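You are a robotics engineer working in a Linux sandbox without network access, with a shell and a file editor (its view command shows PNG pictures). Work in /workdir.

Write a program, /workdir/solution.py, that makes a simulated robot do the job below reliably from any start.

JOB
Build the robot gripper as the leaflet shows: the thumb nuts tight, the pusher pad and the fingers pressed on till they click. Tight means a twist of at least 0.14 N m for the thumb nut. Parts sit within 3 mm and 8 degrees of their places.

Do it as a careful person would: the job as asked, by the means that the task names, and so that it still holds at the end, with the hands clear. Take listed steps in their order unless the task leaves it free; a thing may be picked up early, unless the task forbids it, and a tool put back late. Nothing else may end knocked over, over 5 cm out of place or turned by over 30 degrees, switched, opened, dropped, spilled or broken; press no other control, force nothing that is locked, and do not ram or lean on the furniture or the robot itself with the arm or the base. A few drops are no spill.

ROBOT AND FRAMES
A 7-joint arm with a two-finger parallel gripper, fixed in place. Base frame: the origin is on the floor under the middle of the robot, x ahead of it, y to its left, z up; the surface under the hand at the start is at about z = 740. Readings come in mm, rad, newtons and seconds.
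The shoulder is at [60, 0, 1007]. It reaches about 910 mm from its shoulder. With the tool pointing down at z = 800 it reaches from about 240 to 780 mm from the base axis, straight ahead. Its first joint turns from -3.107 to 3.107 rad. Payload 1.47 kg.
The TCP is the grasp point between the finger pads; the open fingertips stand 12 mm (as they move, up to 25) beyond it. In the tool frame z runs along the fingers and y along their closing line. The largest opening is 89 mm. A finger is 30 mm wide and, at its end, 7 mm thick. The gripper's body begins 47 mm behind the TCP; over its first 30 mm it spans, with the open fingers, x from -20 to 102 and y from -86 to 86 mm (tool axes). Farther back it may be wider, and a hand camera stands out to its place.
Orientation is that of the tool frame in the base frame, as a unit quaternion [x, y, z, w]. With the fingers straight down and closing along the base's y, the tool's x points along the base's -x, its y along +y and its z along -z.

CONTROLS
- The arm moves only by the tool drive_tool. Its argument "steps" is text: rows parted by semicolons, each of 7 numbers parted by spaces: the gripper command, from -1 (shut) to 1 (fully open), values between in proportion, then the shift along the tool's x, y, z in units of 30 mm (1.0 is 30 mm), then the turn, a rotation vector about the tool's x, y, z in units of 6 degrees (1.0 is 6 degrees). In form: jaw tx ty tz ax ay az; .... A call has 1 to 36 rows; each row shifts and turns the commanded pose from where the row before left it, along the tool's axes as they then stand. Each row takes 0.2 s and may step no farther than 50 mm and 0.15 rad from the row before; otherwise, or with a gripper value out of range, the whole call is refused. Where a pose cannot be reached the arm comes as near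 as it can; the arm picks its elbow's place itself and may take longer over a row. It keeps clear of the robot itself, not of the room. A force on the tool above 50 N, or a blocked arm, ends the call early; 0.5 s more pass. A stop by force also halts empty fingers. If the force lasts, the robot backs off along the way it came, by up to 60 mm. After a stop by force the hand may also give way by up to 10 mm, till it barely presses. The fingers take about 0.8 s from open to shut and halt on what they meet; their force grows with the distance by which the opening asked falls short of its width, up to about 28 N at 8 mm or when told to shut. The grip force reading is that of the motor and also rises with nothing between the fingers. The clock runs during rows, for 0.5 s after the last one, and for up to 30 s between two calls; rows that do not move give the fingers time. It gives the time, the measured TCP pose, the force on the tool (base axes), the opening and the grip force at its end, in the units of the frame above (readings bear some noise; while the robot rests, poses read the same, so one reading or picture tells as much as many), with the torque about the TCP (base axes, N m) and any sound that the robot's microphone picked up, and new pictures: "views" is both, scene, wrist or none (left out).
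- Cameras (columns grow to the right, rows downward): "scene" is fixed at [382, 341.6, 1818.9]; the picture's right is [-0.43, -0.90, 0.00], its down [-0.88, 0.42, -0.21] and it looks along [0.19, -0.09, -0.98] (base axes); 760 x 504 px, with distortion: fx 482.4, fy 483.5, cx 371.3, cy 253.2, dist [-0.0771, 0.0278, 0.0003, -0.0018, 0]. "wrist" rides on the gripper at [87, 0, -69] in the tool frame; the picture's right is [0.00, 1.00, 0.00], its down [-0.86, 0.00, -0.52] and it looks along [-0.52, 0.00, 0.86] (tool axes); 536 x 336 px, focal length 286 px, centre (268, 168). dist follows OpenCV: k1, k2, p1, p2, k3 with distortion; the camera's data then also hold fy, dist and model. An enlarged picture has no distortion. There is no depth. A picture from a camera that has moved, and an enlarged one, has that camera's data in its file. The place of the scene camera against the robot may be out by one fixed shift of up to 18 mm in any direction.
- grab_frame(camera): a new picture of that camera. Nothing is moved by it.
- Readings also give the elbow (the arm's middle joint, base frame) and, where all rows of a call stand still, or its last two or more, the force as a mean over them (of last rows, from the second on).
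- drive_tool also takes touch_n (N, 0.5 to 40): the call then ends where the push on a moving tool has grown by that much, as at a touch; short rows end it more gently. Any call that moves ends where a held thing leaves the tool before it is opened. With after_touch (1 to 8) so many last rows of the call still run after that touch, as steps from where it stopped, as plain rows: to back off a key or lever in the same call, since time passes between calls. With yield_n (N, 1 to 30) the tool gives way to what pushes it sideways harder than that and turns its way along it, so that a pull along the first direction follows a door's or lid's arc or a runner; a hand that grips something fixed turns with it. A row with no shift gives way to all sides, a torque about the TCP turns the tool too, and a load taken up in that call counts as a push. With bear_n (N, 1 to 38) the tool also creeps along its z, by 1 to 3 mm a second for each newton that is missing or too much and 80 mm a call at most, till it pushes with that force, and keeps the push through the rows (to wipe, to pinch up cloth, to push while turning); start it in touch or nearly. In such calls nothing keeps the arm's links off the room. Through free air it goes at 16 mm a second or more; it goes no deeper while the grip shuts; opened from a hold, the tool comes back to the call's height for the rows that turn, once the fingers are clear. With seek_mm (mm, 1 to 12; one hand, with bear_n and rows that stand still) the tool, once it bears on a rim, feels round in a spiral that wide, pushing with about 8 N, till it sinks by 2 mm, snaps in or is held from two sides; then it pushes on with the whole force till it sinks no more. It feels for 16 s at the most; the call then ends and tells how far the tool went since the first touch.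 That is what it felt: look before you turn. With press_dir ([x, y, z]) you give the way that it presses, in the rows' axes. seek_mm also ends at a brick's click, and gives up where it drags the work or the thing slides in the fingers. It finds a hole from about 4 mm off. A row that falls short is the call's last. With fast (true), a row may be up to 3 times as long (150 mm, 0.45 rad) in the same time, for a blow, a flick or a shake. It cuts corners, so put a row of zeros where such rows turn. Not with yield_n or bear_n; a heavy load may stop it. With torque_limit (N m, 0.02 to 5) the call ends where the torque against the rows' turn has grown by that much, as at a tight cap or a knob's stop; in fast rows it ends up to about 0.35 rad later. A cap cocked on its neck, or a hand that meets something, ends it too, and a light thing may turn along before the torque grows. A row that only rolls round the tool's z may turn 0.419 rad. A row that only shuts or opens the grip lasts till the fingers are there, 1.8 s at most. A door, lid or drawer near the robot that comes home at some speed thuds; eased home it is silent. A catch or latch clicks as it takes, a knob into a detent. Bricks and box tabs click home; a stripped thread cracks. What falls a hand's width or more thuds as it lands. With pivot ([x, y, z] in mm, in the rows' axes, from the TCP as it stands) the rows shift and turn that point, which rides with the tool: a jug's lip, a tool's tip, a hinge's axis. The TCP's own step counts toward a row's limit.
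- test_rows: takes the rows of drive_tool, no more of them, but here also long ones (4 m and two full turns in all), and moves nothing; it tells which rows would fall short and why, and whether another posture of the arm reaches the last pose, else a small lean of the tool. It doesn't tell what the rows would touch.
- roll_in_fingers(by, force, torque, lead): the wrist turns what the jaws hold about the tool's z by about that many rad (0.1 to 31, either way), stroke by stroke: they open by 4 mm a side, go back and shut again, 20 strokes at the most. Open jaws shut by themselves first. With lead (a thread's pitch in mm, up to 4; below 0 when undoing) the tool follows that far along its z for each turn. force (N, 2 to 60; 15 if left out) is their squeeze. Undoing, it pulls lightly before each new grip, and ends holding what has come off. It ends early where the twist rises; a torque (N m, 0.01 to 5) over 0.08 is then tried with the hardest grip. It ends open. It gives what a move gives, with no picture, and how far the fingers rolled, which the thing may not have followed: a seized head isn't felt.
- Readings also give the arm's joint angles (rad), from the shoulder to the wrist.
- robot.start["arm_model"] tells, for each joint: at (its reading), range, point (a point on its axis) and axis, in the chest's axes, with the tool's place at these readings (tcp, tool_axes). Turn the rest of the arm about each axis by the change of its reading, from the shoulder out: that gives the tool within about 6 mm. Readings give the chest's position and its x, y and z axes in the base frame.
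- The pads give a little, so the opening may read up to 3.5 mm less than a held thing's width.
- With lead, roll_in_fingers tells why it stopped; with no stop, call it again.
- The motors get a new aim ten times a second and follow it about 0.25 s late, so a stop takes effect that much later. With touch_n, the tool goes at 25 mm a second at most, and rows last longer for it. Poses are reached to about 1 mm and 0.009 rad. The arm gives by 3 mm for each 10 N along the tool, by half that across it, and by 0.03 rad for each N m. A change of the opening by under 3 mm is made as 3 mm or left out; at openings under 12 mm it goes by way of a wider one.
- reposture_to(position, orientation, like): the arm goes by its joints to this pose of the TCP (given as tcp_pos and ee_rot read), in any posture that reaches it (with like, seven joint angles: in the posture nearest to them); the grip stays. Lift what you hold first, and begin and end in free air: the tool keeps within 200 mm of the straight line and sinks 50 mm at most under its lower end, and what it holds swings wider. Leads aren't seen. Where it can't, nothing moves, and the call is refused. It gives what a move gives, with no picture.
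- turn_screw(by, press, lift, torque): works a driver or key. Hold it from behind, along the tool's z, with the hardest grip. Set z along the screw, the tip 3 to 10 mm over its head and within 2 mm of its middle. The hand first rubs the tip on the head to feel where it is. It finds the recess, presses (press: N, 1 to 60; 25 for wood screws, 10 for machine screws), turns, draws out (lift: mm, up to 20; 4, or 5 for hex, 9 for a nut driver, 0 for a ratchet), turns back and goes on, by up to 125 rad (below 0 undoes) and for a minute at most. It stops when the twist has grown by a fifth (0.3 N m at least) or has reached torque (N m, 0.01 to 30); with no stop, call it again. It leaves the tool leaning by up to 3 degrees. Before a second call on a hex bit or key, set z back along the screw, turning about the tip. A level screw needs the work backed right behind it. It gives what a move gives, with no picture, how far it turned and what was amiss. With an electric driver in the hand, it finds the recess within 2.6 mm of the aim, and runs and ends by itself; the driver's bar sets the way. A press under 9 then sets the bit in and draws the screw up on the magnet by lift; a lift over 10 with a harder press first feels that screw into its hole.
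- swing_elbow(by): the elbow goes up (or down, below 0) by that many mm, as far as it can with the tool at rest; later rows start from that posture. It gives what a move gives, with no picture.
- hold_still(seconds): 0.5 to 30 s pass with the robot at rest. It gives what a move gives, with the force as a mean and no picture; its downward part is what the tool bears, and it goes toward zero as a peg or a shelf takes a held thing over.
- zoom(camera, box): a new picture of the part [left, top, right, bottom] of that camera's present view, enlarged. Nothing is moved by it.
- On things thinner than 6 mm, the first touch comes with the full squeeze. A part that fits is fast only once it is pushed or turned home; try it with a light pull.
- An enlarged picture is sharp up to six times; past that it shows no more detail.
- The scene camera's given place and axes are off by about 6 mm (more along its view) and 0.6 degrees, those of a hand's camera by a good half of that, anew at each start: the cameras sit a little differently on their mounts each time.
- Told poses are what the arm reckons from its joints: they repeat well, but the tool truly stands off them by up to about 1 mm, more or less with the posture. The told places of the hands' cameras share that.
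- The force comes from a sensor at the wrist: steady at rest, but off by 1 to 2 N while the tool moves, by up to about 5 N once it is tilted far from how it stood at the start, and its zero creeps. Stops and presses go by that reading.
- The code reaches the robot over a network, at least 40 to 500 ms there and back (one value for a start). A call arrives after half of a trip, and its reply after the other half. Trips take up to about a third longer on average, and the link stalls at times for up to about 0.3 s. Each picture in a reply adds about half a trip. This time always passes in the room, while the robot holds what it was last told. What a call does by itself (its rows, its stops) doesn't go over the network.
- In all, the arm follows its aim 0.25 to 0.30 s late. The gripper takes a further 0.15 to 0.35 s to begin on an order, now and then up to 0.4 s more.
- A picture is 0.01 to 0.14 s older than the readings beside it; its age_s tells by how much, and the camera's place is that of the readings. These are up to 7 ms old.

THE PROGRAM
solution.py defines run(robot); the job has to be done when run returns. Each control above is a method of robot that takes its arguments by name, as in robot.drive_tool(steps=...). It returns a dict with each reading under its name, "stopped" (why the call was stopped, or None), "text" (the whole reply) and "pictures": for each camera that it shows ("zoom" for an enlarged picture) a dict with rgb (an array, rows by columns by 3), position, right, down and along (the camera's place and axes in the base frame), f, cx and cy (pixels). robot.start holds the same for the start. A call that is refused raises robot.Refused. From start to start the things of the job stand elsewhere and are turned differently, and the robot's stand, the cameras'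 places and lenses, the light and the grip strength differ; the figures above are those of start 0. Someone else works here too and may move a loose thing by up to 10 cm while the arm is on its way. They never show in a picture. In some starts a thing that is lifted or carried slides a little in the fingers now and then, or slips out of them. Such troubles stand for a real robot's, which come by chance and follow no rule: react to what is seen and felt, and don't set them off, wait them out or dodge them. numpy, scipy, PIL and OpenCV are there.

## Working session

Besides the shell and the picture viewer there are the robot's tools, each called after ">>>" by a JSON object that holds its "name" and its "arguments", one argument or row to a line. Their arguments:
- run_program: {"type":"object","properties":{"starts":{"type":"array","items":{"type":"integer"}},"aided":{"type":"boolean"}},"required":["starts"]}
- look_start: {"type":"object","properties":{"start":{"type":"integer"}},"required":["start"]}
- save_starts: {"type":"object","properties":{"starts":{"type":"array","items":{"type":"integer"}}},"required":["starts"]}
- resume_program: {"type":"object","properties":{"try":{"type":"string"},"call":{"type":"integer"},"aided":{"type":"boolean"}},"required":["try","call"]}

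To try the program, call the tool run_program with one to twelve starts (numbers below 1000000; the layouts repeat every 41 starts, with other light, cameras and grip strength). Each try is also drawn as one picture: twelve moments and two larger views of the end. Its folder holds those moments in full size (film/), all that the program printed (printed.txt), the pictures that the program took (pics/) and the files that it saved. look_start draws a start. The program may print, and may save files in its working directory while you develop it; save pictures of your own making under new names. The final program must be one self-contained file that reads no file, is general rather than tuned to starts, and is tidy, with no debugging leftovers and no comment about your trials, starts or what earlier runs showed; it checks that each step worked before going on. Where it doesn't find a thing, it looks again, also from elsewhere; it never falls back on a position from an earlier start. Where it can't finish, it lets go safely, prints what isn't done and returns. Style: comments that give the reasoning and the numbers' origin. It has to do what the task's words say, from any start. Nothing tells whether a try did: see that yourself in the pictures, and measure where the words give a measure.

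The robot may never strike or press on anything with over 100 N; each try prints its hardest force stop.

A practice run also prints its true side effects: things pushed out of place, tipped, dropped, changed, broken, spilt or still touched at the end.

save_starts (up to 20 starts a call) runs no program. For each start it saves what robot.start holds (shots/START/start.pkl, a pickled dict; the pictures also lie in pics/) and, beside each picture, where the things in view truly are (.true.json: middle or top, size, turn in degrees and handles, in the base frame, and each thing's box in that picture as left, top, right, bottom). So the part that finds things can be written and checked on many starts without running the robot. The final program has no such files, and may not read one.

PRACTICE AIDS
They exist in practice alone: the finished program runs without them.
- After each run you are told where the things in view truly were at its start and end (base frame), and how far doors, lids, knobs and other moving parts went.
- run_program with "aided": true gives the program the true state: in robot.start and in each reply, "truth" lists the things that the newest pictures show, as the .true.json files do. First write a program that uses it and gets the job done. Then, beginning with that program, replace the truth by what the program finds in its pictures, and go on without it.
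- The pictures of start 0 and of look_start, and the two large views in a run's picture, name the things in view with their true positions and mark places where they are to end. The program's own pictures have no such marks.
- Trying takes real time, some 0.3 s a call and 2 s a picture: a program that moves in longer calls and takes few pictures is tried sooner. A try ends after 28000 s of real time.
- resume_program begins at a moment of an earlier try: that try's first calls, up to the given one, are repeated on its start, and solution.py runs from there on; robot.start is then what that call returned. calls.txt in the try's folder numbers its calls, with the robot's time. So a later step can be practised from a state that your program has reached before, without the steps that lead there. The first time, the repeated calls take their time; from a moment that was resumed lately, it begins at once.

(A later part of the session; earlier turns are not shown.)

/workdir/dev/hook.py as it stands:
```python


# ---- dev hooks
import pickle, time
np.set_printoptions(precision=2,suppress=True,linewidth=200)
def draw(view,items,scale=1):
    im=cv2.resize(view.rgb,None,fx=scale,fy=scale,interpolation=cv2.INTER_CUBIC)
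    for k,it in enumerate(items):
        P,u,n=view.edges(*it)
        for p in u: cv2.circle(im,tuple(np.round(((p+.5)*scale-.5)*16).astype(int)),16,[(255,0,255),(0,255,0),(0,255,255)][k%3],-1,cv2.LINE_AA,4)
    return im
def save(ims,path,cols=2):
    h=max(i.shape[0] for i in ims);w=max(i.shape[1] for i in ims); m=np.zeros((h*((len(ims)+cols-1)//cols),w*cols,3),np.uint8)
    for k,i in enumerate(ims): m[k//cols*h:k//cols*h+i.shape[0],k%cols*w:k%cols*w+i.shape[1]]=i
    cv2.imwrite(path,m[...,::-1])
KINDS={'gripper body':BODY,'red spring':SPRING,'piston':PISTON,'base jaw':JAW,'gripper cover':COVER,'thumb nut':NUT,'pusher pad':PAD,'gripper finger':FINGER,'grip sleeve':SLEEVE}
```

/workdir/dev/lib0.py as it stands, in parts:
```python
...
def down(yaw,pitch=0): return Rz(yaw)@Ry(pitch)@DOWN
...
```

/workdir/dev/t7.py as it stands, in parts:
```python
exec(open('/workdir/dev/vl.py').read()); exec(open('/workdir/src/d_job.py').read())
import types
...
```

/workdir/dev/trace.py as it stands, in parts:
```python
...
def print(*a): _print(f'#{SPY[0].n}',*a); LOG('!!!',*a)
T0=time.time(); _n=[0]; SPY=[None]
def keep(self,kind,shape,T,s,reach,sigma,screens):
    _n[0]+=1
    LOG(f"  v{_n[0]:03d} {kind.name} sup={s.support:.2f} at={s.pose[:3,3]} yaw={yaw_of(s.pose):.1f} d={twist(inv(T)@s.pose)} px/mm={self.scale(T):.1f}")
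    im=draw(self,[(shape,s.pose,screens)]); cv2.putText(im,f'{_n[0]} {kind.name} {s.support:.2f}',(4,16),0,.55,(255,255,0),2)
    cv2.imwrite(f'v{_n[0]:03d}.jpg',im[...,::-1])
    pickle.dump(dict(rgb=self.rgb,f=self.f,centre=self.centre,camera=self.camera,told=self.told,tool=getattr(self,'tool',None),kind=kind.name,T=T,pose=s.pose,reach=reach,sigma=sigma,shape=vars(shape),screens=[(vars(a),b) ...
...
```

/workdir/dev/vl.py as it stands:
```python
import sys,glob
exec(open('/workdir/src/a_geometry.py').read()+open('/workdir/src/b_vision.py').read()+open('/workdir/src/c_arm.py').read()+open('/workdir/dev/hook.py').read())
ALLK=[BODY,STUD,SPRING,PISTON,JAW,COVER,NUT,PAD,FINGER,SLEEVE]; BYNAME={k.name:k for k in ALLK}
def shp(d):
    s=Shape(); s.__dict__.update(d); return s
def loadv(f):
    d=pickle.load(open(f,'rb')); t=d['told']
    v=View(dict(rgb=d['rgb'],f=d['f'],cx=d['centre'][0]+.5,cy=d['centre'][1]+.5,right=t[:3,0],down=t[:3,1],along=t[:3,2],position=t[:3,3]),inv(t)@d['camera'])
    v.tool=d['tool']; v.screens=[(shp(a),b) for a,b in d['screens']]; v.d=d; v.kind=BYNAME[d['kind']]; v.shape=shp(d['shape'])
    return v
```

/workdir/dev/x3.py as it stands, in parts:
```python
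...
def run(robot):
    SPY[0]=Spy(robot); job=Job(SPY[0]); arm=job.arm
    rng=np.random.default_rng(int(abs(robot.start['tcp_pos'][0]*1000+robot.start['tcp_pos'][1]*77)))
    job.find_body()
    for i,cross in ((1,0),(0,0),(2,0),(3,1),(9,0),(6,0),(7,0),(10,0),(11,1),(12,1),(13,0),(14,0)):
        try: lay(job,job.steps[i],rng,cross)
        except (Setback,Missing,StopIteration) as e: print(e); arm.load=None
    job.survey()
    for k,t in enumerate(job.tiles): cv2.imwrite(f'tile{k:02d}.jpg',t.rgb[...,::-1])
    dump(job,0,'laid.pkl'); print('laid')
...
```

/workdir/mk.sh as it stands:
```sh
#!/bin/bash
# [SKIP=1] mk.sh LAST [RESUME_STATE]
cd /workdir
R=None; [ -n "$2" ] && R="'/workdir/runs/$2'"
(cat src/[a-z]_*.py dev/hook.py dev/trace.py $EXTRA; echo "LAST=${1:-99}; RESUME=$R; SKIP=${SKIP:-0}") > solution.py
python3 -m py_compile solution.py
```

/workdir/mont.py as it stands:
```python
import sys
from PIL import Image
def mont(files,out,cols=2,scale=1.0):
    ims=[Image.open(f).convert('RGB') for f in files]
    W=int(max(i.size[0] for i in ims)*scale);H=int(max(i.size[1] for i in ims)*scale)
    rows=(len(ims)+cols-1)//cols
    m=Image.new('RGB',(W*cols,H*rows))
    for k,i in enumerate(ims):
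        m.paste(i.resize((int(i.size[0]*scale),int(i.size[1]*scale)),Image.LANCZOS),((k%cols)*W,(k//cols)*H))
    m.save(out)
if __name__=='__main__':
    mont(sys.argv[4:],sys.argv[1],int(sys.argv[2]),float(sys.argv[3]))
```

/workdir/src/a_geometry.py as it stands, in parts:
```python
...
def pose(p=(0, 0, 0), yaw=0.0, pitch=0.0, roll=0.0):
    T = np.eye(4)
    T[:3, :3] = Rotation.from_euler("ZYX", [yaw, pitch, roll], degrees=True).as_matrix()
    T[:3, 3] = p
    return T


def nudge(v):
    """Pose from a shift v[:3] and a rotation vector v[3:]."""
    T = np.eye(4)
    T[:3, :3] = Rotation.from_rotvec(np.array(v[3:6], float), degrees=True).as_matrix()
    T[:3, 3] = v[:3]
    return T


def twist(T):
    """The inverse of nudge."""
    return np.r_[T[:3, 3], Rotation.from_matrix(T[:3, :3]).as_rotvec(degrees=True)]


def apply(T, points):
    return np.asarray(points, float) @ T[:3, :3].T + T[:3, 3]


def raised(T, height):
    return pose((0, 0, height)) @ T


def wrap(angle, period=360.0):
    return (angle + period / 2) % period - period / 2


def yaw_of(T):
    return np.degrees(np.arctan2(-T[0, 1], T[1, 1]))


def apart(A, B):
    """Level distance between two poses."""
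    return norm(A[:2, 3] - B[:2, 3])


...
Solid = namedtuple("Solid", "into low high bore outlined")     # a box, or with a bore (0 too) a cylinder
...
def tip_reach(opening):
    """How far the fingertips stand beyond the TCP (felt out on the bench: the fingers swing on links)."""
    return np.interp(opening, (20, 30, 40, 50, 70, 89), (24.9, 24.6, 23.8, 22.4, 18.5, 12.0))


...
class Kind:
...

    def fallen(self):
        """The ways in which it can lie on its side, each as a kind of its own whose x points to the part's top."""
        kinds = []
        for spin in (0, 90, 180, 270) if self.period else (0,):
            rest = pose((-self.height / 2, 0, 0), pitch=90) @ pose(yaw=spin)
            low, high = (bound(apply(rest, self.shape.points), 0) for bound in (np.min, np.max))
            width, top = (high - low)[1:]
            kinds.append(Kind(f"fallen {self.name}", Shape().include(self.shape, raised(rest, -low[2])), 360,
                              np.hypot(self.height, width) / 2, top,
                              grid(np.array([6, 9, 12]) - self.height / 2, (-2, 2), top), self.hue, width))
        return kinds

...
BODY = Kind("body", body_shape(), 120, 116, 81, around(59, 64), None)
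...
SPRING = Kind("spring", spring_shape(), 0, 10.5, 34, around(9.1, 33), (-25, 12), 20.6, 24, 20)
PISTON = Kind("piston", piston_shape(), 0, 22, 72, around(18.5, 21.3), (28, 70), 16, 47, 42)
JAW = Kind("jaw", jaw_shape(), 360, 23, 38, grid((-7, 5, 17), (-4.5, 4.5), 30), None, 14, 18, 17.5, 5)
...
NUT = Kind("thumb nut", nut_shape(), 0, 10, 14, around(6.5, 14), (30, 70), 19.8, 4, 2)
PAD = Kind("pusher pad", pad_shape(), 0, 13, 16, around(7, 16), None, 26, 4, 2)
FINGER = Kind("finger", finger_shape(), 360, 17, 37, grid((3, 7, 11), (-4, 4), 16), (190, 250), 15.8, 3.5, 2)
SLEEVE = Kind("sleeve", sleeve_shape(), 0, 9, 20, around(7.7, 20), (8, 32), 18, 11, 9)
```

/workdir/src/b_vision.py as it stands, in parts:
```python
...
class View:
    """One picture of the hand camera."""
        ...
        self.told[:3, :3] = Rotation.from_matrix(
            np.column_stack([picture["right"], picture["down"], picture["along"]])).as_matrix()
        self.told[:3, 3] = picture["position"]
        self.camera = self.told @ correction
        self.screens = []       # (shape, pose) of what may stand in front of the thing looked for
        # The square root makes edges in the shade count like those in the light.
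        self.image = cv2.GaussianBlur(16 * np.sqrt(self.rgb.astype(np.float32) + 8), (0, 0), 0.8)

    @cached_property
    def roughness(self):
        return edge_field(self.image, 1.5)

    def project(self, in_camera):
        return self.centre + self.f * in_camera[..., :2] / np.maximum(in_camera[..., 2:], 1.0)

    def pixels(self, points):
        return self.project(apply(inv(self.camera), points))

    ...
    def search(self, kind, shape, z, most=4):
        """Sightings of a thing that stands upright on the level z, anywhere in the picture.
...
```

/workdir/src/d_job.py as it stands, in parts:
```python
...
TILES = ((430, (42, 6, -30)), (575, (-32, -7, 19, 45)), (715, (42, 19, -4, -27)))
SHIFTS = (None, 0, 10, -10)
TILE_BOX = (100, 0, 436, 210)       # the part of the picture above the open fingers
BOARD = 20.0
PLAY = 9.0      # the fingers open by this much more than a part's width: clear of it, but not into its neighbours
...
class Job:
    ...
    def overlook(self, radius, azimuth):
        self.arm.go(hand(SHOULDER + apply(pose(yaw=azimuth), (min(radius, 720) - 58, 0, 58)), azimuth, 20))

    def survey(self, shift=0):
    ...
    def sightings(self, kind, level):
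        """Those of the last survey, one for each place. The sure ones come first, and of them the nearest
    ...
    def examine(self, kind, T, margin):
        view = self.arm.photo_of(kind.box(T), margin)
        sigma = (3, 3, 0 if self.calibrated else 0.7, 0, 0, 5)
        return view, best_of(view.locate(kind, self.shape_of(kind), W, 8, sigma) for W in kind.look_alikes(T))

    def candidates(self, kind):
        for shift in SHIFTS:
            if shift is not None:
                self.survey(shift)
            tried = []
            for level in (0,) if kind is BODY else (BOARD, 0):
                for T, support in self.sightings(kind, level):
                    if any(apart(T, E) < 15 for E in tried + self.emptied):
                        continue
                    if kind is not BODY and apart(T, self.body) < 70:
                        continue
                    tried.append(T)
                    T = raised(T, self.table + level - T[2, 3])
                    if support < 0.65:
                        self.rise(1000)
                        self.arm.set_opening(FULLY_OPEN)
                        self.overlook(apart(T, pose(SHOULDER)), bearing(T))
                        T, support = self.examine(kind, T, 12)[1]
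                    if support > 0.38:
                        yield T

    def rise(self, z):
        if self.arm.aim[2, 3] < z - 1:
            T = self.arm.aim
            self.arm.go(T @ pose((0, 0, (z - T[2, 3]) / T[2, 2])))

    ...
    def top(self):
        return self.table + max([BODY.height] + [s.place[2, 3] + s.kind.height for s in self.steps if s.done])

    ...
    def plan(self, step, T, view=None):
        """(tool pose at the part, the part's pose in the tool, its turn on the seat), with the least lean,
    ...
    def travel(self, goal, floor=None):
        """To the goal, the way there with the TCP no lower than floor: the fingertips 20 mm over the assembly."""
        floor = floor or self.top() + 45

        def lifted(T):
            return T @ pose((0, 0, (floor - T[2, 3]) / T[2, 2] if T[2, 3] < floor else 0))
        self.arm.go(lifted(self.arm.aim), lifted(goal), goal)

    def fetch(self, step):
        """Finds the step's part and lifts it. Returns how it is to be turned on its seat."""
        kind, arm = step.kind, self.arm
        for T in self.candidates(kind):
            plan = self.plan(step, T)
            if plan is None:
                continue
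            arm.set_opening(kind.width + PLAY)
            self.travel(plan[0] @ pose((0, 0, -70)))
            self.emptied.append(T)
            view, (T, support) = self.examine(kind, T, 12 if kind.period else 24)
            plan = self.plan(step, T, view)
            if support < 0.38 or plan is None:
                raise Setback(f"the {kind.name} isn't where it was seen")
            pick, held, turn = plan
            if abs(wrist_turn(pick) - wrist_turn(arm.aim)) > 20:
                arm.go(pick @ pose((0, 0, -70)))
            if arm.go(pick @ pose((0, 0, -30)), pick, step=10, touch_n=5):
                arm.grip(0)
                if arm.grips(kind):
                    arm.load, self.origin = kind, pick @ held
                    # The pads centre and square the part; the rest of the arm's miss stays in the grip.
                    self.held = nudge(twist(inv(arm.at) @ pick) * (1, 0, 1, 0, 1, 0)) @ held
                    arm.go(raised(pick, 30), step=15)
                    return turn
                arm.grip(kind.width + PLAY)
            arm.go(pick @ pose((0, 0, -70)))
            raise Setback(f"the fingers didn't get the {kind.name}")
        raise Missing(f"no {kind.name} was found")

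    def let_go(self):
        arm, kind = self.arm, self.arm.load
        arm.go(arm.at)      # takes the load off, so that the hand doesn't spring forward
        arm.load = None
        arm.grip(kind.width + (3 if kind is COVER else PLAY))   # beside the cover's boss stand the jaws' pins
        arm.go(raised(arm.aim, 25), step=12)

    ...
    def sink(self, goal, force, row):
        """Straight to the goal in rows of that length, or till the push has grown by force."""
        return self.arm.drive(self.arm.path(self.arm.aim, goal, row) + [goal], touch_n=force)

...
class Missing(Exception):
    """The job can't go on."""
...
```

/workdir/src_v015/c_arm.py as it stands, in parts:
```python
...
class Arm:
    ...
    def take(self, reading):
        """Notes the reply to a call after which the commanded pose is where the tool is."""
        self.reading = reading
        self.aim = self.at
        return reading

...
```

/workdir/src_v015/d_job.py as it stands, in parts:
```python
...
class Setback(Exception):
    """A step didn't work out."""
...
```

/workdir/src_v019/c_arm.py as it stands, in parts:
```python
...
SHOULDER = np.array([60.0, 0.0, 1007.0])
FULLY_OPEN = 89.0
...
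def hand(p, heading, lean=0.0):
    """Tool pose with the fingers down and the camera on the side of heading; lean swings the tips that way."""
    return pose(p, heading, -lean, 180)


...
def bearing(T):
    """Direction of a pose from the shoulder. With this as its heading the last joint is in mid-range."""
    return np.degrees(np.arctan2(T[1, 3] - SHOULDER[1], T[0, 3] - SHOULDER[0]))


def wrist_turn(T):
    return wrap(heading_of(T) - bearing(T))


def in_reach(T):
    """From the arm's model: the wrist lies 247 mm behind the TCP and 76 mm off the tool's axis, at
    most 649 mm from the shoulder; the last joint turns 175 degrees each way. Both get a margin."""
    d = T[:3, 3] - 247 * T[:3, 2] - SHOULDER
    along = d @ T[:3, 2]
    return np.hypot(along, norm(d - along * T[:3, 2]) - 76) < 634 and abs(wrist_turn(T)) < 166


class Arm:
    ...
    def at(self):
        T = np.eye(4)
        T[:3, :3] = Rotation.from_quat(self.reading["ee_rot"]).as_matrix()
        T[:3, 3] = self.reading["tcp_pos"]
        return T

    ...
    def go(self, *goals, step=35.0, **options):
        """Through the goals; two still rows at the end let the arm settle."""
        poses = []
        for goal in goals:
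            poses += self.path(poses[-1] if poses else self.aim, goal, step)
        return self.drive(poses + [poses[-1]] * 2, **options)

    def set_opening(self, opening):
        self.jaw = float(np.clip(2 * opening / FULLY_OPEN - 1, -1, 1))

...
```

>>> {"name": "run_program", "arguments": {
  "starts": [11,13,15]
}}

```text
start 11: the program crashed; ended at 51 s after 25 calls; force stops 0; side effects: none; picture: runs/021_start11/film.png
truly, at the start (base frame, mm): gripper body middle [483.0, -10.0, 780.0], turned 137.0 degrees; red spring middle [628.0, 236.0, 777.0], turned -81.0 degrees; piston middle [549.0, 224.0, 796.0], turned -81.0 degrees; base jaw middle [419.0, 387.0, 779.0], turned -81.0 degrees; grip sleeve middle [505.0, -241.0, 770.0], turned -75.0 degrees; base jaw middle [431.0, 303.0, 779.0], turned -81.0 degrees; grip sleeve middle [527.0, -323.0, 770.0], turned -75.0 degrees; base jaw middle [444.0, 219.0, 779.0], turned -81.0 degrees; grip sleeve middle [549.0, -406.0, 770.0], turned -75.0 degrees; gripper cover middle [558.0, 367.0, 770.0], turned -81.0 degrees; gripper finger middle [428.0, -262.0, 778.0], turned -75.0 degrees; thumb nut middle [583.0, -221.0, 767.0], turned -75.0 degrees; gripper finger middle [450.0, -344.0, 778.0], turned -75.0 degrees; thumb nut middle [604.0, -303.0, 767.0], turned -75.0 degrees; gripper finger middle [471.0, -426.0, 778.0], turned -75.0 degrees; thumb nut middle [626.0, -385.0, 767.0], turned -75.0 degrees
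truly, at the end (base frame, mm): gripper body middle [483.0, -10.0, 780.0], turned 137.0 degrees; red spring middle [628.0, 236.0, 777.0], turned -81.0 degrees; piston middle [549.0, 224.0, 796.0], turned -81.0 degrees; base jaw middle [419.0, 387.0, 779.0], turned -81.0 degrees; grip sleeve middle [505.0, -241.0, 770.0], turned -75.0 degrees; base jaw middle [431.0, 303.0, 779.0], turned -81.0 degrees; grip sleeve middle [527.0, -323.0, 770.0], turned -75.0 degrees; base jaw middle [444.0, 219.0, 779.0], turned -81.0 degrees; grip sleeve middle [549.0, -406.0, 770.0], turned -75.0 degrees; gripper cover middle [558.0, 367.0, 770.0], turned -81.0 degrees; gripper finger middle [428.0, -262.0, 778.0], turned -75.0 degrees; thumb nut middle [583.0, -221.0, 767.0], turned -75.0 degrees; gripper finger middle [450.0, -344.0, 778.0], turned -75.0 degrees; thumb nut middle [604.0, -303.0, 767.0], turned -75.0 degrees; gripper finger middle [471.0, -426.0, 778.0], turned -75.0 degrees; thumb nut middle [626.0, -385.0, 767.0], turned -75.0 degrees
Traceback (most recent call last):
  File "solution.py", line 1295, in run
    job.find_body()
    ~~~~~~~~~~~~~^^
  File "solution.py", line 1305, in fb
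    _fb(job); SHIFTS=(None,)
    ~~~^^^^^
  File "solution.py", line 848, in find_body
    for T in self.candidates(BODY):
             ~~~~~~~~~~~~~~~^^^^^^
  File "solution.py", line 809, in candidates
    T, support = self.examine(kind, T, 12)[1]
                 ~~~~~~~~~~~~^^^^^^^^^^^^^
  File "solution.py", line 790, in examine
    return view, best_of(view.locate(kind, self.shape_of(kind), W, 8, sigma) for W in kind.look_alikes(T))
                 ~~~~~~~^^^^^^^^^^^^^^^^^^^^^^^^^^^^^^^^^^^^^^^^^^^^^^^^^^^^^^^^^^^^^^^^^^^^^^^^^^^^^^^^^^
  File "solution.py", line 345, in best_of
    return max(sightings, key=lambda s: s.support)
  File "solution.py", line 790, in <genexpr>
    return view, best_of(view.locate(kind, self.shape_of(kind), W, 8, sigma) for W in kind.look_alikes(T))
                         ~~~~~~~~~~~^^^^^^^^^^^^^^^^^^^^^^^^^^^^^^^^^^^^^^^^
  File "solution.py", line 1205, in locate
    s=_locate(self,kind,shape,T,reach,sigma,screens); keep(self,kind,shape,T,s,reach,sigma,screens)
                                                      ~~~~^^^^^^^^^^^^^^^^^^^^^^^^^^^^^^^^^^^^^^^^^
  File "solution.py", line 1202, in keep
    pickle.dump(dict(rgb=self.rgb,f=self.f,centre=self.centre,camera=self.camera,told=self.told,tool=getattr(self,'tool',None),kind=kind.name,T=T,pose=s.pose,reach=reach,sigma=sigma,shape=vars(shape),screens=[(vars(a),b) for a,b in [*self.screens,*screens]]),open(f'v{_n[0]:03d}.pkl','wb'))
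    ~~~~~~~~~~~^^^^^^^^^^^^^^^^^^^^^^^^^^^^^^^^^^^^^^^^^^^^^^^^^^^^^^^^^^^^^^^^^^^^^^^^^^^^^^^^^^^^^^^^^^^^^^^^^^^^^^^^^^^^^^^^^^^^^^^^^^^^^^^^^^^^^^^^^^^^^^^^^^^^^^^^^^^^^^^^^^^^^^^^^^^^^^^^^^^^^^^^^^^^^^^^^^^^^^^^^^^^^^^^^^^^^^^^^^^^^^^^^^^^^^^^^^^^^^^^^^^^^^^^^^^^^^^^^^^^^^^^^^^^^^^^^^^
_pickle.PicklingError: Can't pickle <class '<run_path>.Solid'>: import of module '<run_path>' failed

start 13: the program crashed; ended at 47 s after 25 calls; force stops 0; side effects: none; picture: runs/021_start13/film.png
truly, at the start (base frame, mm): gripper body middle [517.0, 59.0, 780.0], turned 56.0 degrees; red spring middle [614.0, 240.0, 777.0], turned -100.0 degrees; piston middle [535.0, 254.0, 796.0], turned -100.0 degrees; base jaw middle [462.0, 449.0, 779.0], turned -100.0 degrees; grip sleeve middle [448.0, -181.0, 770.0], turned -86.0 degrees; base jaw middle [448.0, 365.0, 779.0], turned -100.0 degrees; grip sleeve middle [453.0, -266.0, 770.0], turned -86.0 degrees; base jaw middle [433.0, 282.0, 779.0], turned -100.0 degrees; grip sleeve middle [458.0, -351.0, 770.0], turned -86.0 degrees; gripper cover middle [588.0, 387.0, 770.0], turned -100.0 degrees; gripper finger middle [368.0, -186.0, 778.0], turned -86.0 degrees; thumb nut middle [528.0, -176.0, 767.0], turned -86.0 degrees; gripper finger middle [373.0, -271.0, 778.0], turned -86.0 degrees; thumb nut middle [533.0, -261.0, 767.0], turned -86.0 degrees; gripper finger middle [378.0, -356.0, 778.0], turned -86.0 degrees; thumb nut middle [538.0, -346.0, 767.0], turned -86.0 degrees
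truly, at the end (base frame, mm): gripper body middle [517.0, 59.0, 780.0], turned 56.0 degrees; red spring middle [614.0, 240.0, 777.0], turned -100.0 degrees; piston middle [535.0, 254.0, 796.0], turned -100.0 degrees; base jaw middle [462.0, 449.0, 779.0], turned -100.0 degrees; grip sleeve middle [448.0, -181.0, 770.0], turned -86.0 degrees; base jaw middle [448.0, 365.0, 779.0], turned -100.0 degrees; grip sleeve middle [453.0, -266.0, 770.0], turned -86.0 degrees; base jaw middle [433.0, 282.0, 779.0], turned -100.0 degrees; grip sleeve middle [458.0, -351.0, 770.0], turned -86.0 degrees; gripper cover middle [588.0, 387.0, 770.0], turned -100.0 degrees; gripper finger middle [368.0, -186.0, 778.0], turned -86.0 degrees; thumb nut middle [528.0, -176.0, 767.0], turned -86.0 degrees; gripper finger middle [373.0, -271.0, 778.0], turned -86.0 degrees; thumb nut middle [533.0, -261.0, 767.0], turned -86.0 degrees; gripper finger middle [378.0, -356.0, 778.0], turned -86.0 degrees; thumb nut middle [538.0, -346.0, 767.0], turned -86.0 degrees
Traceback (most recent call last):
  File "solution.py", line 1295, in run
    job.find_body()
    ~~~~~~~~~~~~~^^
  File "solution.py", line 1305, in fb
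    _fb(job); SHIFTS=(None,)
    ~~~^^^^^
  File "solution.py", line 851, in find_body
    return self.calibrate(T)
           ~~~~~~~~~~~~~~^^^
  File "solution.py", line 1270, in cal
    try: _cal(job,b)
         ~~~~^^^^^^^
  File "solution.py", line 826, in calibrate
    seen = view.locate(BODY, BODY.shape, now, 12, (10, 10, 6, 0, 0, 5))
  File "solution.py", line 1205, in locate
    s=_locate(self,kind,shape,T,reach,sigma,screens); keep(self,kind,shape,T,s,reach,sigma,screens)
                                                      ~~~~^^^^^^^^^^^^^^^^^^^^^^^^^^^^^^^^^^^^^^^^^
  File "solution.py", line 1202, in keep
    pickle.dump(dict(rgb=self.rgb,f=self.f,centre=self.centre,camera=self.camera,told=self.told,tool=getattr(self,'tool',None),kind=kind.name,T=T,pose=s.pose,reach=reach,sigma=sigma,shape=vars(shape),screens=[(vars(a),b) for a,b in [*self.screens,*screens]]),open(f'v{_n[0]:03d}.pkl','wb'))
    ~~~~~~~~~~~^^^^^^^^^^^^^^^^^^^^^^^^^^^^^^^^^^^^^^^^^^^^^^^^^^^^^^^^^^^^^^^^^^^^^^^^^^^^^^^^^^^^^^^^^^^^^^^^^^^^^^^^^^^^^^^^^^^^^^^^^^^^^^^^^^^^^^^^^^^^^^^^^^^^^^^^^^^^^^^^^^^^^^^^^^^^^^^^^^^^^^^^^^^^^^^^^^^^^^^^^^^^^^^^^^^^^^^^^^^^^^^^^^^^^^^^^^^^^^^^^^^^^^^^^^^^^^^^^^^^^^^^^^^^^^^^^^^
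_pickle.PicklingError: Can't pickle <class '<run_path>.Solid'>: import of module '<run_path>' failed

start 15: the program crashed; ended at 50 s after 25 calls; force stops 0; side effects: none; picture: runs/021_start15/film.png
truly, at the start (base frame, mm): gripper body middle [450.0, 64.0, 780.0], turned -169.0 degrees; red spring middle [531.0, 258.0, 777.0], turned -108.0 degrees; piston middle [455.0, 282.0, 796.0], turned -108.0 degrees; base jaw middle [410.0, 486.0, 779.0], turned -108.0 degrees; grip sleeve middle [428.0, -140.0, 770.0], turned -62.0 degrees; base jaw middle [384.0, 405.0, 779.0], turned -108.0 degrees; grip sleeve middle [467.0, -216.0, 770.0], turned -62.0 degrees; base jaw middle [358.0, 323.0, 779.0], turned -108.0 degrees; grip sleeve middle [507.0, -291.0, 770.0], turned -62.0 degrees; gripper cover middle [526.0, 406.0, 770.0], turned -108.0 degrees; gripper finger middle [357.0, -177.0, 778.0], turned -62.0 degrees; thumb nut middle [499.0, -103.0, 767.0], turned -62.0 degrees; gripper finger middle [396.0, -253.0, 778.0], turned -62.0 degrees; thumb nut middle [538.0, -179.0, 767.0], turned -62.0 degrees; gripper finger middle [436.0, -328.0, 778.0], turned -62.0 degrees; thumb nut middle [578.0, -254.0, 767.0], turned -62.0 degrees
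truly, at the end (base frame, mm): gripper body middle [450.0, 64.0, 780.0], turned -169.0 degrees; red spring middle [531.0, 258.0, 777.0], turned -108.0 degrees; piston middle [455.0, 282.0, 796.0], turned -108.0 degrees; base jaw middle [410.0, 486.0, 779.0], turned -108.0 degrees; grip sleeve middle [428.0, -140.0, 770.0], turned -62.0 degrees; base jaw middle [384.0, 405.0, 779.0], turned -108.0 degrees; grip sleeve middle [467.0, -216.0, 770.0], turned -62.0 degrees; base jaw middle [358.0, 323.0, 779.0], turned -108.0 degrees; grip sleeve middle [507.0, -291.0, 770.0], turned -62.0 degrees; gripper cover middle [526.0, 406.0, 770.0], turned -108.0 degrees; gripper finger middle [357.0, -177.0, 778.0], turned -62.0 degrees; thumb nut middle [499.0, -103.0, 767.0], turned -62.0 degrees; gripper finger middle [396.0, -253.0, 778.0], turned -62.0 degrees; thumb nut middle [538.0, -179.0, 767.0], turned -62.0 degrees; gripper finger middle [436.0, -328.0, 778.0], turned -62.0 degrees; thumb nut middle [578.0, -254.0, 767.0], turned -62.0 degrees
Traceback (most recent call last):
  File "solution.py", line 1295, in run
    job.find_body()
    ~~~~~~~~~~~~~^^
  File "solution.py", line 1305, in fb
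    _fb(job); SHIFTS=(None,)
    ~~~^^^^^
  File "solution.py", line 851, in find_body
    return self.calibrate(T)
           ~~~~~~~~~~~~~~^^^
  File "solution.py", line 1270, in cal
    try: _cal(job,b)
         ~~~~^^^^^^^
  File "solution.py", line 826, in calibrate
    seen = view.locate(BODY, BODY.shape, now, 12, (10, 10, 6, 0, 0, 5))
  File "solution.py", line 1205, in locate
    s=_locate(self,kind,shape,T,reach,sigma,screens); keep(self,kind,shape,T,s,reach,sigma,screens)
                                                      ~~~~^^^^^^^^^^^^^^^^^^^^^^^^^^^^^^^^^^^^^^^^^
  File "solution.py", line 1202, in keep
    pickle.dump(dict(rgb=self.rgb,f=self.f,centre=self.centre,camera=self.camera,told=self.told,tool=getattr(self,'tool',None),kind=kind.name,T=T,pose=s.pose,reach=reach,sigma=sigma,shape=vars(shape),screens=[(vars(a),b) for a,b in [*self.screens,*screens]]),open(f'v{_n[0]:03d}.pkl','wb'))
    ~~~~~~~~~~~^^^^^^^^^^^^^^^^^^^^^^^^^^^^^^^^^^^^^^^^^^^^^^^^^^^^^^^^^^^^^^^^^^^^^^^^^^^^^^^^^^^^^^^^^^^^^^^^^^^^^^^^^^^^^^^^^^^^^^^^^^^^^^^^^^^^^^^^^^^^^^^^^^^^^^^^^^^^^^^^^^^^^^^^^^^^^^^^^^^^^^^^^^^^^^^^^^^^^^^^^^^^^^^^^^^^^^^^^^^^^^^^^^^^^^^^^^^^^^^^^^^^^^^^^^^^^^^^^^^^^^^^^^^^^^^^^^^
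_pickle.PicklingError: Can't pickle <class '<run_path>.Solid'>: import of module '<run_path>' failed
```

```bash
cd /workdir && python3 - <<'E'
p='dev/trace.py'; s=open(p).read()
s=s.replace("shape=vars(shape),screens=[(vars(a),b)","shape=plain(shape),screens=[(plain(a),b)").replace("def keep(self","def plain(sh): return dict(vars(sh),solids=[tuple(x) for x in sh.solids])\ndef keep(self")
open(p,'w').write(s)
p='dev/vl.py'; s=open(p).read()
s=s.replace("s.__dict__.update(d); return s","s.__dict__.update(d); s.solids=[Solid(*x) for x in s.solids]; return s").replace("BYNAME[d['kind']]","BYNAME.get(d['kind'])")
open(p,'w').write(s)
p='src/a_geometry.py'; s=open(p).read()
s=s.replace("    def fallen(self):","    @cached_property\n    def fallen(self):")
open(p,'w').write(s)
p='src/d_job.py'; s=open(p).read()
s=s.replace("SHIFTS = (None, 0, 10, -10)\n","")
a=s.index("    def candidates(self"); b=s.index("    def rise(self")
s=s[:a]+'''    def surveys(self):
        """Goes through the survey at hand and then, for as long as the caller asks, three more from other places."""
        yield
        for shift in (0, 10, -10):
            yield self.survey(shift)

    def candidates(self, kind):
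        tried = []
        for level in (0,) if kind is BODY else (BOARD, 0):
            for T, support in self.sightings(kind, level):
                if any(apart(T, E) < 15 for E in tried + self.emptied) or kind is not BODY and apart(T, self.body) < 70:
                    continue
                T = raised(T, self.table + level - T[2, 3])
                if support < 0.65:
                    self.rise(1000)
                    self.arm.set_opening(FULLY_OPEN)
                    self.overlook(apart(T, pose(SHOULDER)), bearing(T))
                    T, support = self.examine(kind, T, 12)[1]
                if support > 0.38:
                    tried.append(T)
                    yield T

'''+s[b:]
s=s.replace('''        for T in self.candidates(BODY):
            try:''','''        for T in (T for _ in self.surveys() for T in self.candidates(BODY)):
            try:''')
a=s.index("    def fetch(self"); b=s.index("    def let_go(self")
s=s[:a]+'''    def take(self, kind, pick, held):
        """Comes down on a part from 70 mm away, grips it and lifts it clear."""
        arm = self.arm
        if abs(wrist_turn(pick) - wrist_turn(arm.aim)) > 20:
            arm.go(pick @ pose((0, 0, -70)))
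        if arm.go(pick @ pose((0, 0, -30)), pick, step=10, touch_n=5):
            arm.grip(0)
            if arm.grips(kind):
                arm.load, self.origin = kind, pick @ held
                # The pads centre and square the part; the rest of the arm's miss stays in the grip.
                self.held = nudge(twist(inv(arm.at) @ pick) * (1, 0, 1, 0, 1, 0)) @ held
                arm.go(raised(pick, 30), step=15)
                return
            arm.grip(kind.width + PLAY)
        arm.go(pick @ pose((0, 0, -70)))
        raise Setback(f"the fingers didn't get the {kind.name}")

    def approach(self, kind, T, pick):
        """Takes a close look at the part from 70 mm short of the grip."""
        self.arm.set_opening(kind.width + PLAY)
        self.travel(pick @ pose((0, 0, -70)))
        return self.examine(kind, T, 12 if kind.period else 24)

    def fetch(self, step):
        """Finds the step's part and lifts it. Returns how it is to be turned on its seat."""
        kind = step.kind
        for _ in self.surveys():
            for T in self.candidates(kind):
                if plan := self.plan(step, T):
                    self.emptied.append(T)
                    view, (T, support) = self.approach(kind, T, plan[0])
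                    if support > 0.38 and (plan := self.plan(step, T, view)):
                        self.take(kind, *plan[:2])
                        return plan[2]
            for fallen in kind.fallen:
                for T in self.candidates(fallen):
                    self.stand_up(fallen, T)
        raise Missing(f"no {kind.name} was found")

    def stand_up(self, kind, T):
        """If a fallen part lies at T, tips it up by 70 degrees there; from that it settles on its underside."""
        arm = self.arm
        # The hand leans as far forward as it can to take the part, so that it needn't lie flat to set it down.
        # The part's underside comes 3 mm inside the fingers' rear edge, so that both reach the ground together.
        grips = [hand((12 - kind.length / 2, 0, 2 - 15 * np.sin(np.radians(lean))), 0, lean)
                 @ pose((0, 0, -tip_reach(kind.width))) for lean in (-20, -10, 0)]
        grip = next((grip for grip in grips if in_reach(T @ grip @ pose((0, 0, -70))) and in_reach(T @ grip)), None)
        if grip is None:
            return
        _, seen = self.approach(kind, T, T @ grip)
        if seen.support < 0.5 or abs(wrap(yaw_of(seen.pose) - yaw_of(T))) > 90:
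            return
        T = seen.pose
        self.take(kind, T @ grip, inv(grip))
        tipped = pose(pitch=-70)
        lowest = apply(tipped, [*kind.shape.points, apply(grip, (-15, 0, tip_reach(kind.width)))])[:, 2].min()
        for yaw in (0, 45, -45, 90, -90):       # the first way round in which the hand meets nothing
            put = pose(T[:3, 3] - (0, 0, lowest), bearing(T) + yaw) @ tipped @ grip
            if in_reach(put):
                self.travel(raised(put, 45), self.top() + 60)
                self.sink(raised(put, -3), 4, 3)
                if arm.at[2, 3] < put[2, 3] + 4:
                    self.let_go()
                    break
        raise Setback(f"a {kind.name} had to be stood up")

'''+s[b:]
s=s.replace('''            T = self.arm.aim
            self.arm.go(T @ pose((0, 0, (z - T[2, 3]) / T[2, 2])))''','''            self.arm.go(raised(self.arm.aim, z - self.arm.aim[2, 3]))''') if False else s
open(p,'w').write(s)
E
grep -n "T\[2, 2\]" src/d_job.py
```

```text
114:            self.arm.go(T @ pose((0, 0, (z - T[2, 3]) / T[2, 2])))
244:            return T @ pose((0, 0, (floor - T[2, 3]) / T[2, 2] if T[2, 3] < floor else 0))
```

```bash
cd /workdir && python3 - <<'E'
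p='src/d_job.py'; s=open(p).read()
s=s.replace("                    self.emptied.append(T)\n                    view,","                    view,")
s=s.replace("                        self.take(kind, *plan[:2])\n","                        self.take(kind, *plan[:2])\n                        self.emptied.append(T)\n")
s=s.replace("hand((12 - kind.length / 2, 0,","hand((kind.shape.points[:, 0].min() + 12, 0,")
open(p,'w').write(s)
p='dev/x3.py'; s=open(p).read()
s=s[:s.index("_fb=Job")]
s=s.replace("    job.survey()\n","    job.survey()\n")
open(p,'w').write(s)
E
EXTRA=dev/x3.py ./mk.sh
```

```text
(no output)
```

>>> {"name": "run_program", "arguments": {
  "starts": [11,13,15]
}}

```text
start 11: the program ran to its end; ended at 500 s after 164 calls; force stops 0; side effects: none; picture: runs/022_start11/film.png
truly, at the start (base frame, mm): gripper body middle [483.0, -10.0, 780.0], turned 137.0 degrees; red spring middle [628.0, 236.0, 777.0], turned -81.0 degrees; piston middle [549.0, 224.0, 796.0], turned -81.0 degrees; base jaw middle [419.0, 387.0, 779.0], turned -81.0 degrees; grip sleeve middle [505.0, -241.0, 770.0], turned -75.0 degrees; base jaw middle [431.0, 303.0, 779.0], turned -81.0 degrees; grip sleeve middle [527.0, -323.0, 770.0], turned -75.0 degrees; base jaw middle [444.0, 219.0, 779.0], turned -81.0 degrees; grip sleeve middle [549.0, -406.0, 770.0], turned -75.0 degrees; gripper cover middle [558.0, 367.0, 770.0], turned -81.0 degrees; gripper finger middle [428.0, -262.0, 778.0], turned -75.0 degrees; thumb nut middle [583.0, -221.0, 767.0], turned -75.0 degrees; gripper finger middle [450.0, -344.0, 778.0], turned -75.0 degrees; thumb nut middle [604.0, -303.0, 767.0], turned -75.0 degrees; gripper finger middle [471.0,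 -426.0, 778.0], turned -75.0 degrees; thumb nut middle [626.0, -385.0, 767.0], turned -75.0 degrees
truly, at the end (base frame, mm): gripper body middle [483.0, -10.0, 780.0], turned 137.0 degrees; red spring middle [600.0, 247.0, 777.0], turned -92.0 degrees; piston middle [513.0, 243.0, 783.0], turned -129.0 degrees; base jaw middle [419.0, 387.0, 779.0], turned -81.0 degrees; grip sleeve middle [484.0, -210.0, 768.0], turned -120.0 degrees; base jaw middle [412.0, 287.0, 770.0], turned 116.0 degrees; grip sleeve middle [503.0, -302.0, 770.0], turned 67.0 degrees; base jaw middle [434.0, 218.0, 780.0], turned -7.0 degrees; grip sleeve middle [549.0, -406.0, 770.0], turned -75.0 degrees; gripper cover middle [558.0, 367.0, 770.0], turned -81.0 degrees; gripper finger middle [379.0, -202.0, 755.0], turned -31.0 degrees; thumb nut middle [585.0, -214.0, 769.0], turned 176.0 degrees; gripper finger middle [449.0, -323.0, 768.0], turned 174.0 degrees; thumb nut middle [612.0, -294.0, 769.0], turned -152.0 degrees; thumb nut middle [626.0, -385.0, 767.0], turned -75.0 degrees; pusher pad middle [493.0, 271.0, 768.0], turned -85.0 degrees
#164 laid

start 13: the program ran to its end; ended at 470 s after 167 calls; force stops 0; side effects: none; picture: runs/022_start13/film.png
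truly, at the start (base frame, mm): gripper body middle [517.0, 59.0, 780.0], turned 56.0 degrees; red spring middle [614.0, 240.0, 777.0], turned -100.0 degrees; piston middle [535.0, 254.0, 796.0], turned -100.0 degrees; base jaw middle [462.0, 449.0, 779.0], turned -100.0 degrees; grip sleeve middle [448.0, -181.0, 770.0], turned -86.0 degrees; base jaw middle [448.0, 365.0, 779.0], turned -100.0 degrees; grip sleeve middle [453.0, -266.0, 770.0], turned -86.0 degrees; base jaw middle [433.0, 282.0, 779.0], turned -100.0 degrees; grip sleeve middle [458.0, -351.0, 770.0], turned -86.0 degrees; gripper cover middle [588.0, 387.0, 770.0], turned -100.0 degrees; gripper finger middle [368.0, -186.0, 778.0], turned -86.0 degrees; thumb nut middle [528.0, -176.0, 767.0], turned -86.0 degrees; gripper finger middle [373.0, -271.0, 778.0], turned -86.0 degrees; thumb nut middle [533.0, -261.0, 767.0], turned -86.0 degrees; gripper finger middle [378.0, -356.0, 778.0], turned -86.0 degrees; thumb nut middle [538.0, -346.0, 767.0], turned -86.0 degrees
truly, at the end (base frame, mm): gripper body middle [517.0, 59.0, 780.0], turned 56.0 degrees; red spring middle [593.0, 261.0, 777.0], turned -111.0 degrees; piston middle [505.0, 209.0, 768.0], turned -1.0 degrees; base jaw middle [462.0, 449.0, 779.0], turned -100.0 degrees; grip sleeve middle [418.0, -199.0, 768.0], turned -155.0 degrees; base jaw middle [442.0, 353.0, 770.0], turned 146.0 degrees; grip sleeve middle [419.0, -255.0, 770.0], turned -115.0 degrees; base jaw middle [421.0, 263.0, 773.0], turned -115.0 degrees; grip sleeve middle [458.0, -351.0, 770.0], turned -86.0 degrees; gripper cover middle [588.0, 387.0, 770.0], turned -100.0 degrees; gripper finger middle [347.0, -187.0, 775.0], turned -170.0 degrees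; thumb nut middle [520.0, -147.0, 767.0], turned 172.0 degrees; gripper finger middle [376.0, -251.0, 768.0], turned -18.0 degrees; thumb nut middle [513.0, -236.0, 767.0], turned -151.0 degrees; gripper finger middle [356.0, -343.0, 768.0], turned -117.0 degrees; thumb nut middle [538.0, -346.0, 767.0], turned -86.0 degrees
#106 the robot refused a move (it found no way there; nothing moved)
#167 laid

start 15: the program ran to its end; ended at 483 s after 166 calls; force stops 0; side effects: none; picture: runs/022_start15/film.png
truly, at the start (base frame, mm): gripper body middle [450.0, 64.0, 780.0], turned -169.0 degrees; red spring middle [531.0, 258.0, 777.0], turned -108.0 degrees; piston middle [455.0, 282.0, 796.0], turned -108.0 degrees; base jaw middle [410.0, 486.0, 779.0], turned -108.0 degrees; grip sleeve middle [428.0, -140.0, 770.0], turned -62.0 degrees; base jaw middle [384.0, 405.0, 779.0], turned -108.0 degrees; grip sleeve middle [467.0, -216.0, 770.0], turned -62.0 degrees; base jaw middle [358.0, 323.0, 779.0], turned -108.0 degrees; grip sleeve middle [507.0, -291.0, 770.0], turned -62.0 degrees; gripper cover middle [526.0, 406.0, 770.0], turned -108.0 degrees; gripper finger middle [357.0, -177.0, 778.0], turned -62.0 degrees; thumb nut middle [499.0, -103.0, 767.0], turned -62.0 degrees; gripper finger middle [396.0, -253.0, 778.0], turned -62.0 degrees; thumb nut middle [538.0, -179.0, 767.0], turned -62.0 degrees; gripper finger middle [436.0, -328.0, 778.0], turned -62.0 degrees; thumb nut middle [578.0, -254.0, 767.0], turned -62.0 degrees
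truly, at the end (base frame, mm): gripper body middle [450.0, 64.0, 780.0], turned -169.0 degrees; red spring middle [502.0, 273.0, 777.0], turned -47.0 degrees; piston middle [415.0, 308.0, 777.0], turned -99.0 degrees; base jaw middle [410.0, 486.0, 779.0], turned -108.0 degrees; grip sleeve middle [419.0, -136.0, 768.0], turned 144.0 degrees; base jaw middle [374.0, 406.0, 772.0], turned -52.0 degrees; grip sleeve middle [452.0, -182.0, 770.0], turned 167.0 degrees; base jaw middle [350.0, 320.0, 780.0], turned 21.0 degrees; grip sleeve middle [507.0, -291.0, 770.0], turned -62.0 degrees; gripper cover middle [526.0, 406.0, 770.0], turned -108.0 degrees; gripper finger middle [353.0, -144.0, 770.0], turned -79.0 degrees; thumb nut middle [472.0, -101.0, 769.0], turned -33.0 degrees; gripper finger middle [378.0, -237.0, 768.0], turned -128.0 degrees; thumb nut middle [551.0, -153.0, 769.0], turned 90.0 degrees; gripper finger middle [430.0, -303.0, 768.0], turned 17.0 degrees; thumb nut middle [578.0, -254.0, 767.0], turned -62.0 degrees
#106 the robot refused a move (it found no way there; nothing moved)
#133 the robot refused a move (it found no way there; nothing moved)
#166 laid
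```

```bash
cd /workdir && cat > dev/t8.py <<'E'
exec(open('/workdir/dev/vl.py').read()); exec(open('/workdir/src/d_job.py').read())
import multiprocessing as mp
def work(a):
    d,k=a; st=pickle.load(open(d+'/laid.pkl','rb')); v=View(st['tiles'][k],st['arm']['correction']); out=[]
    t0=time.time()
    for kind in (SPRING,PISTON,JAW,NUT,PAD,FINGER,SLEEVE):
        for j,f in enumerate([kind,*kind.fallen]):
            for lv in (20,0):
                for s in v.search(f,f.shape,st['job']['table']+lv):
                    if s.support>0.35: out.append((kind.name,j,lv,k,s.pose,s.support))
    return d,out,time.time()-t0
if __name__=='__main__':
    cv2.setNumThreads(1)
    R=mp.Pool(8).map(work,[(d,k) for d in sys.argv[1:] for k in range(11)])
    print('time per tile',np.mean([r[2] for r in R]))
    for d in sys.argv[1:]:
        print('==',d); out=[o for r in R if r[0]==d for o in r[1]]
        for name in dict.fromkeys(o[0] for o in out):
            O=sorted([o for o in out if o[0]==name],key=lambda o:-o[5]); G=[]
            for o in O:
                for g in G:
                    if apart(g[0][4],o[4])<18:
                        if not any(x[1:3]==o[1:3] for x in g): g.append(o)
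                        break
                else: G.append([o])
            for g in G: print(f' {name:10s} {g[0][4][:2,3].round()} yaw={yaw_of(g[0][4]):.0f}',' '.join(f'{"U1234"[o[1]]}@{o[2]}:{o[5]:.2f}' for o in g[:6]))
E
nproc; time python3 dev/t8.py runs/022_start11 runs/022_start13; python3 mont.py /tmp/m.png 3 0.9 runs/022_start11/tile0{0,2,6}.jpg runs/022_start13/tile0{0,2,6}.jpg runs/022_start15/tile0{0,2,3}.jpg
```

```text
2
Still running in the background as job /tmp/bash_jobs.1000/62ef8bab76b7 (pid 4660).
```

View /tmp/m.png

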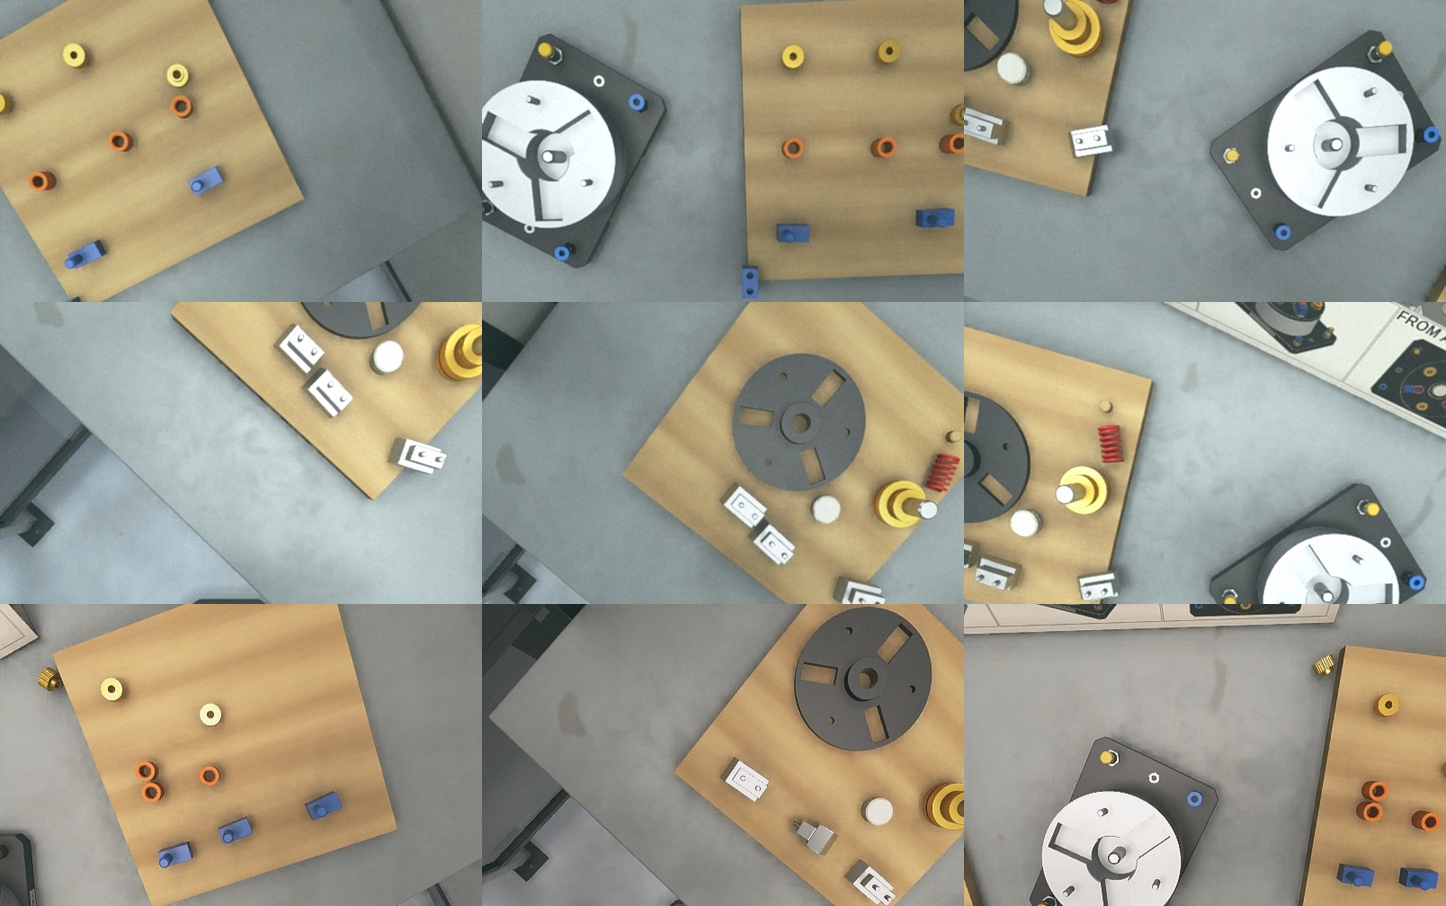

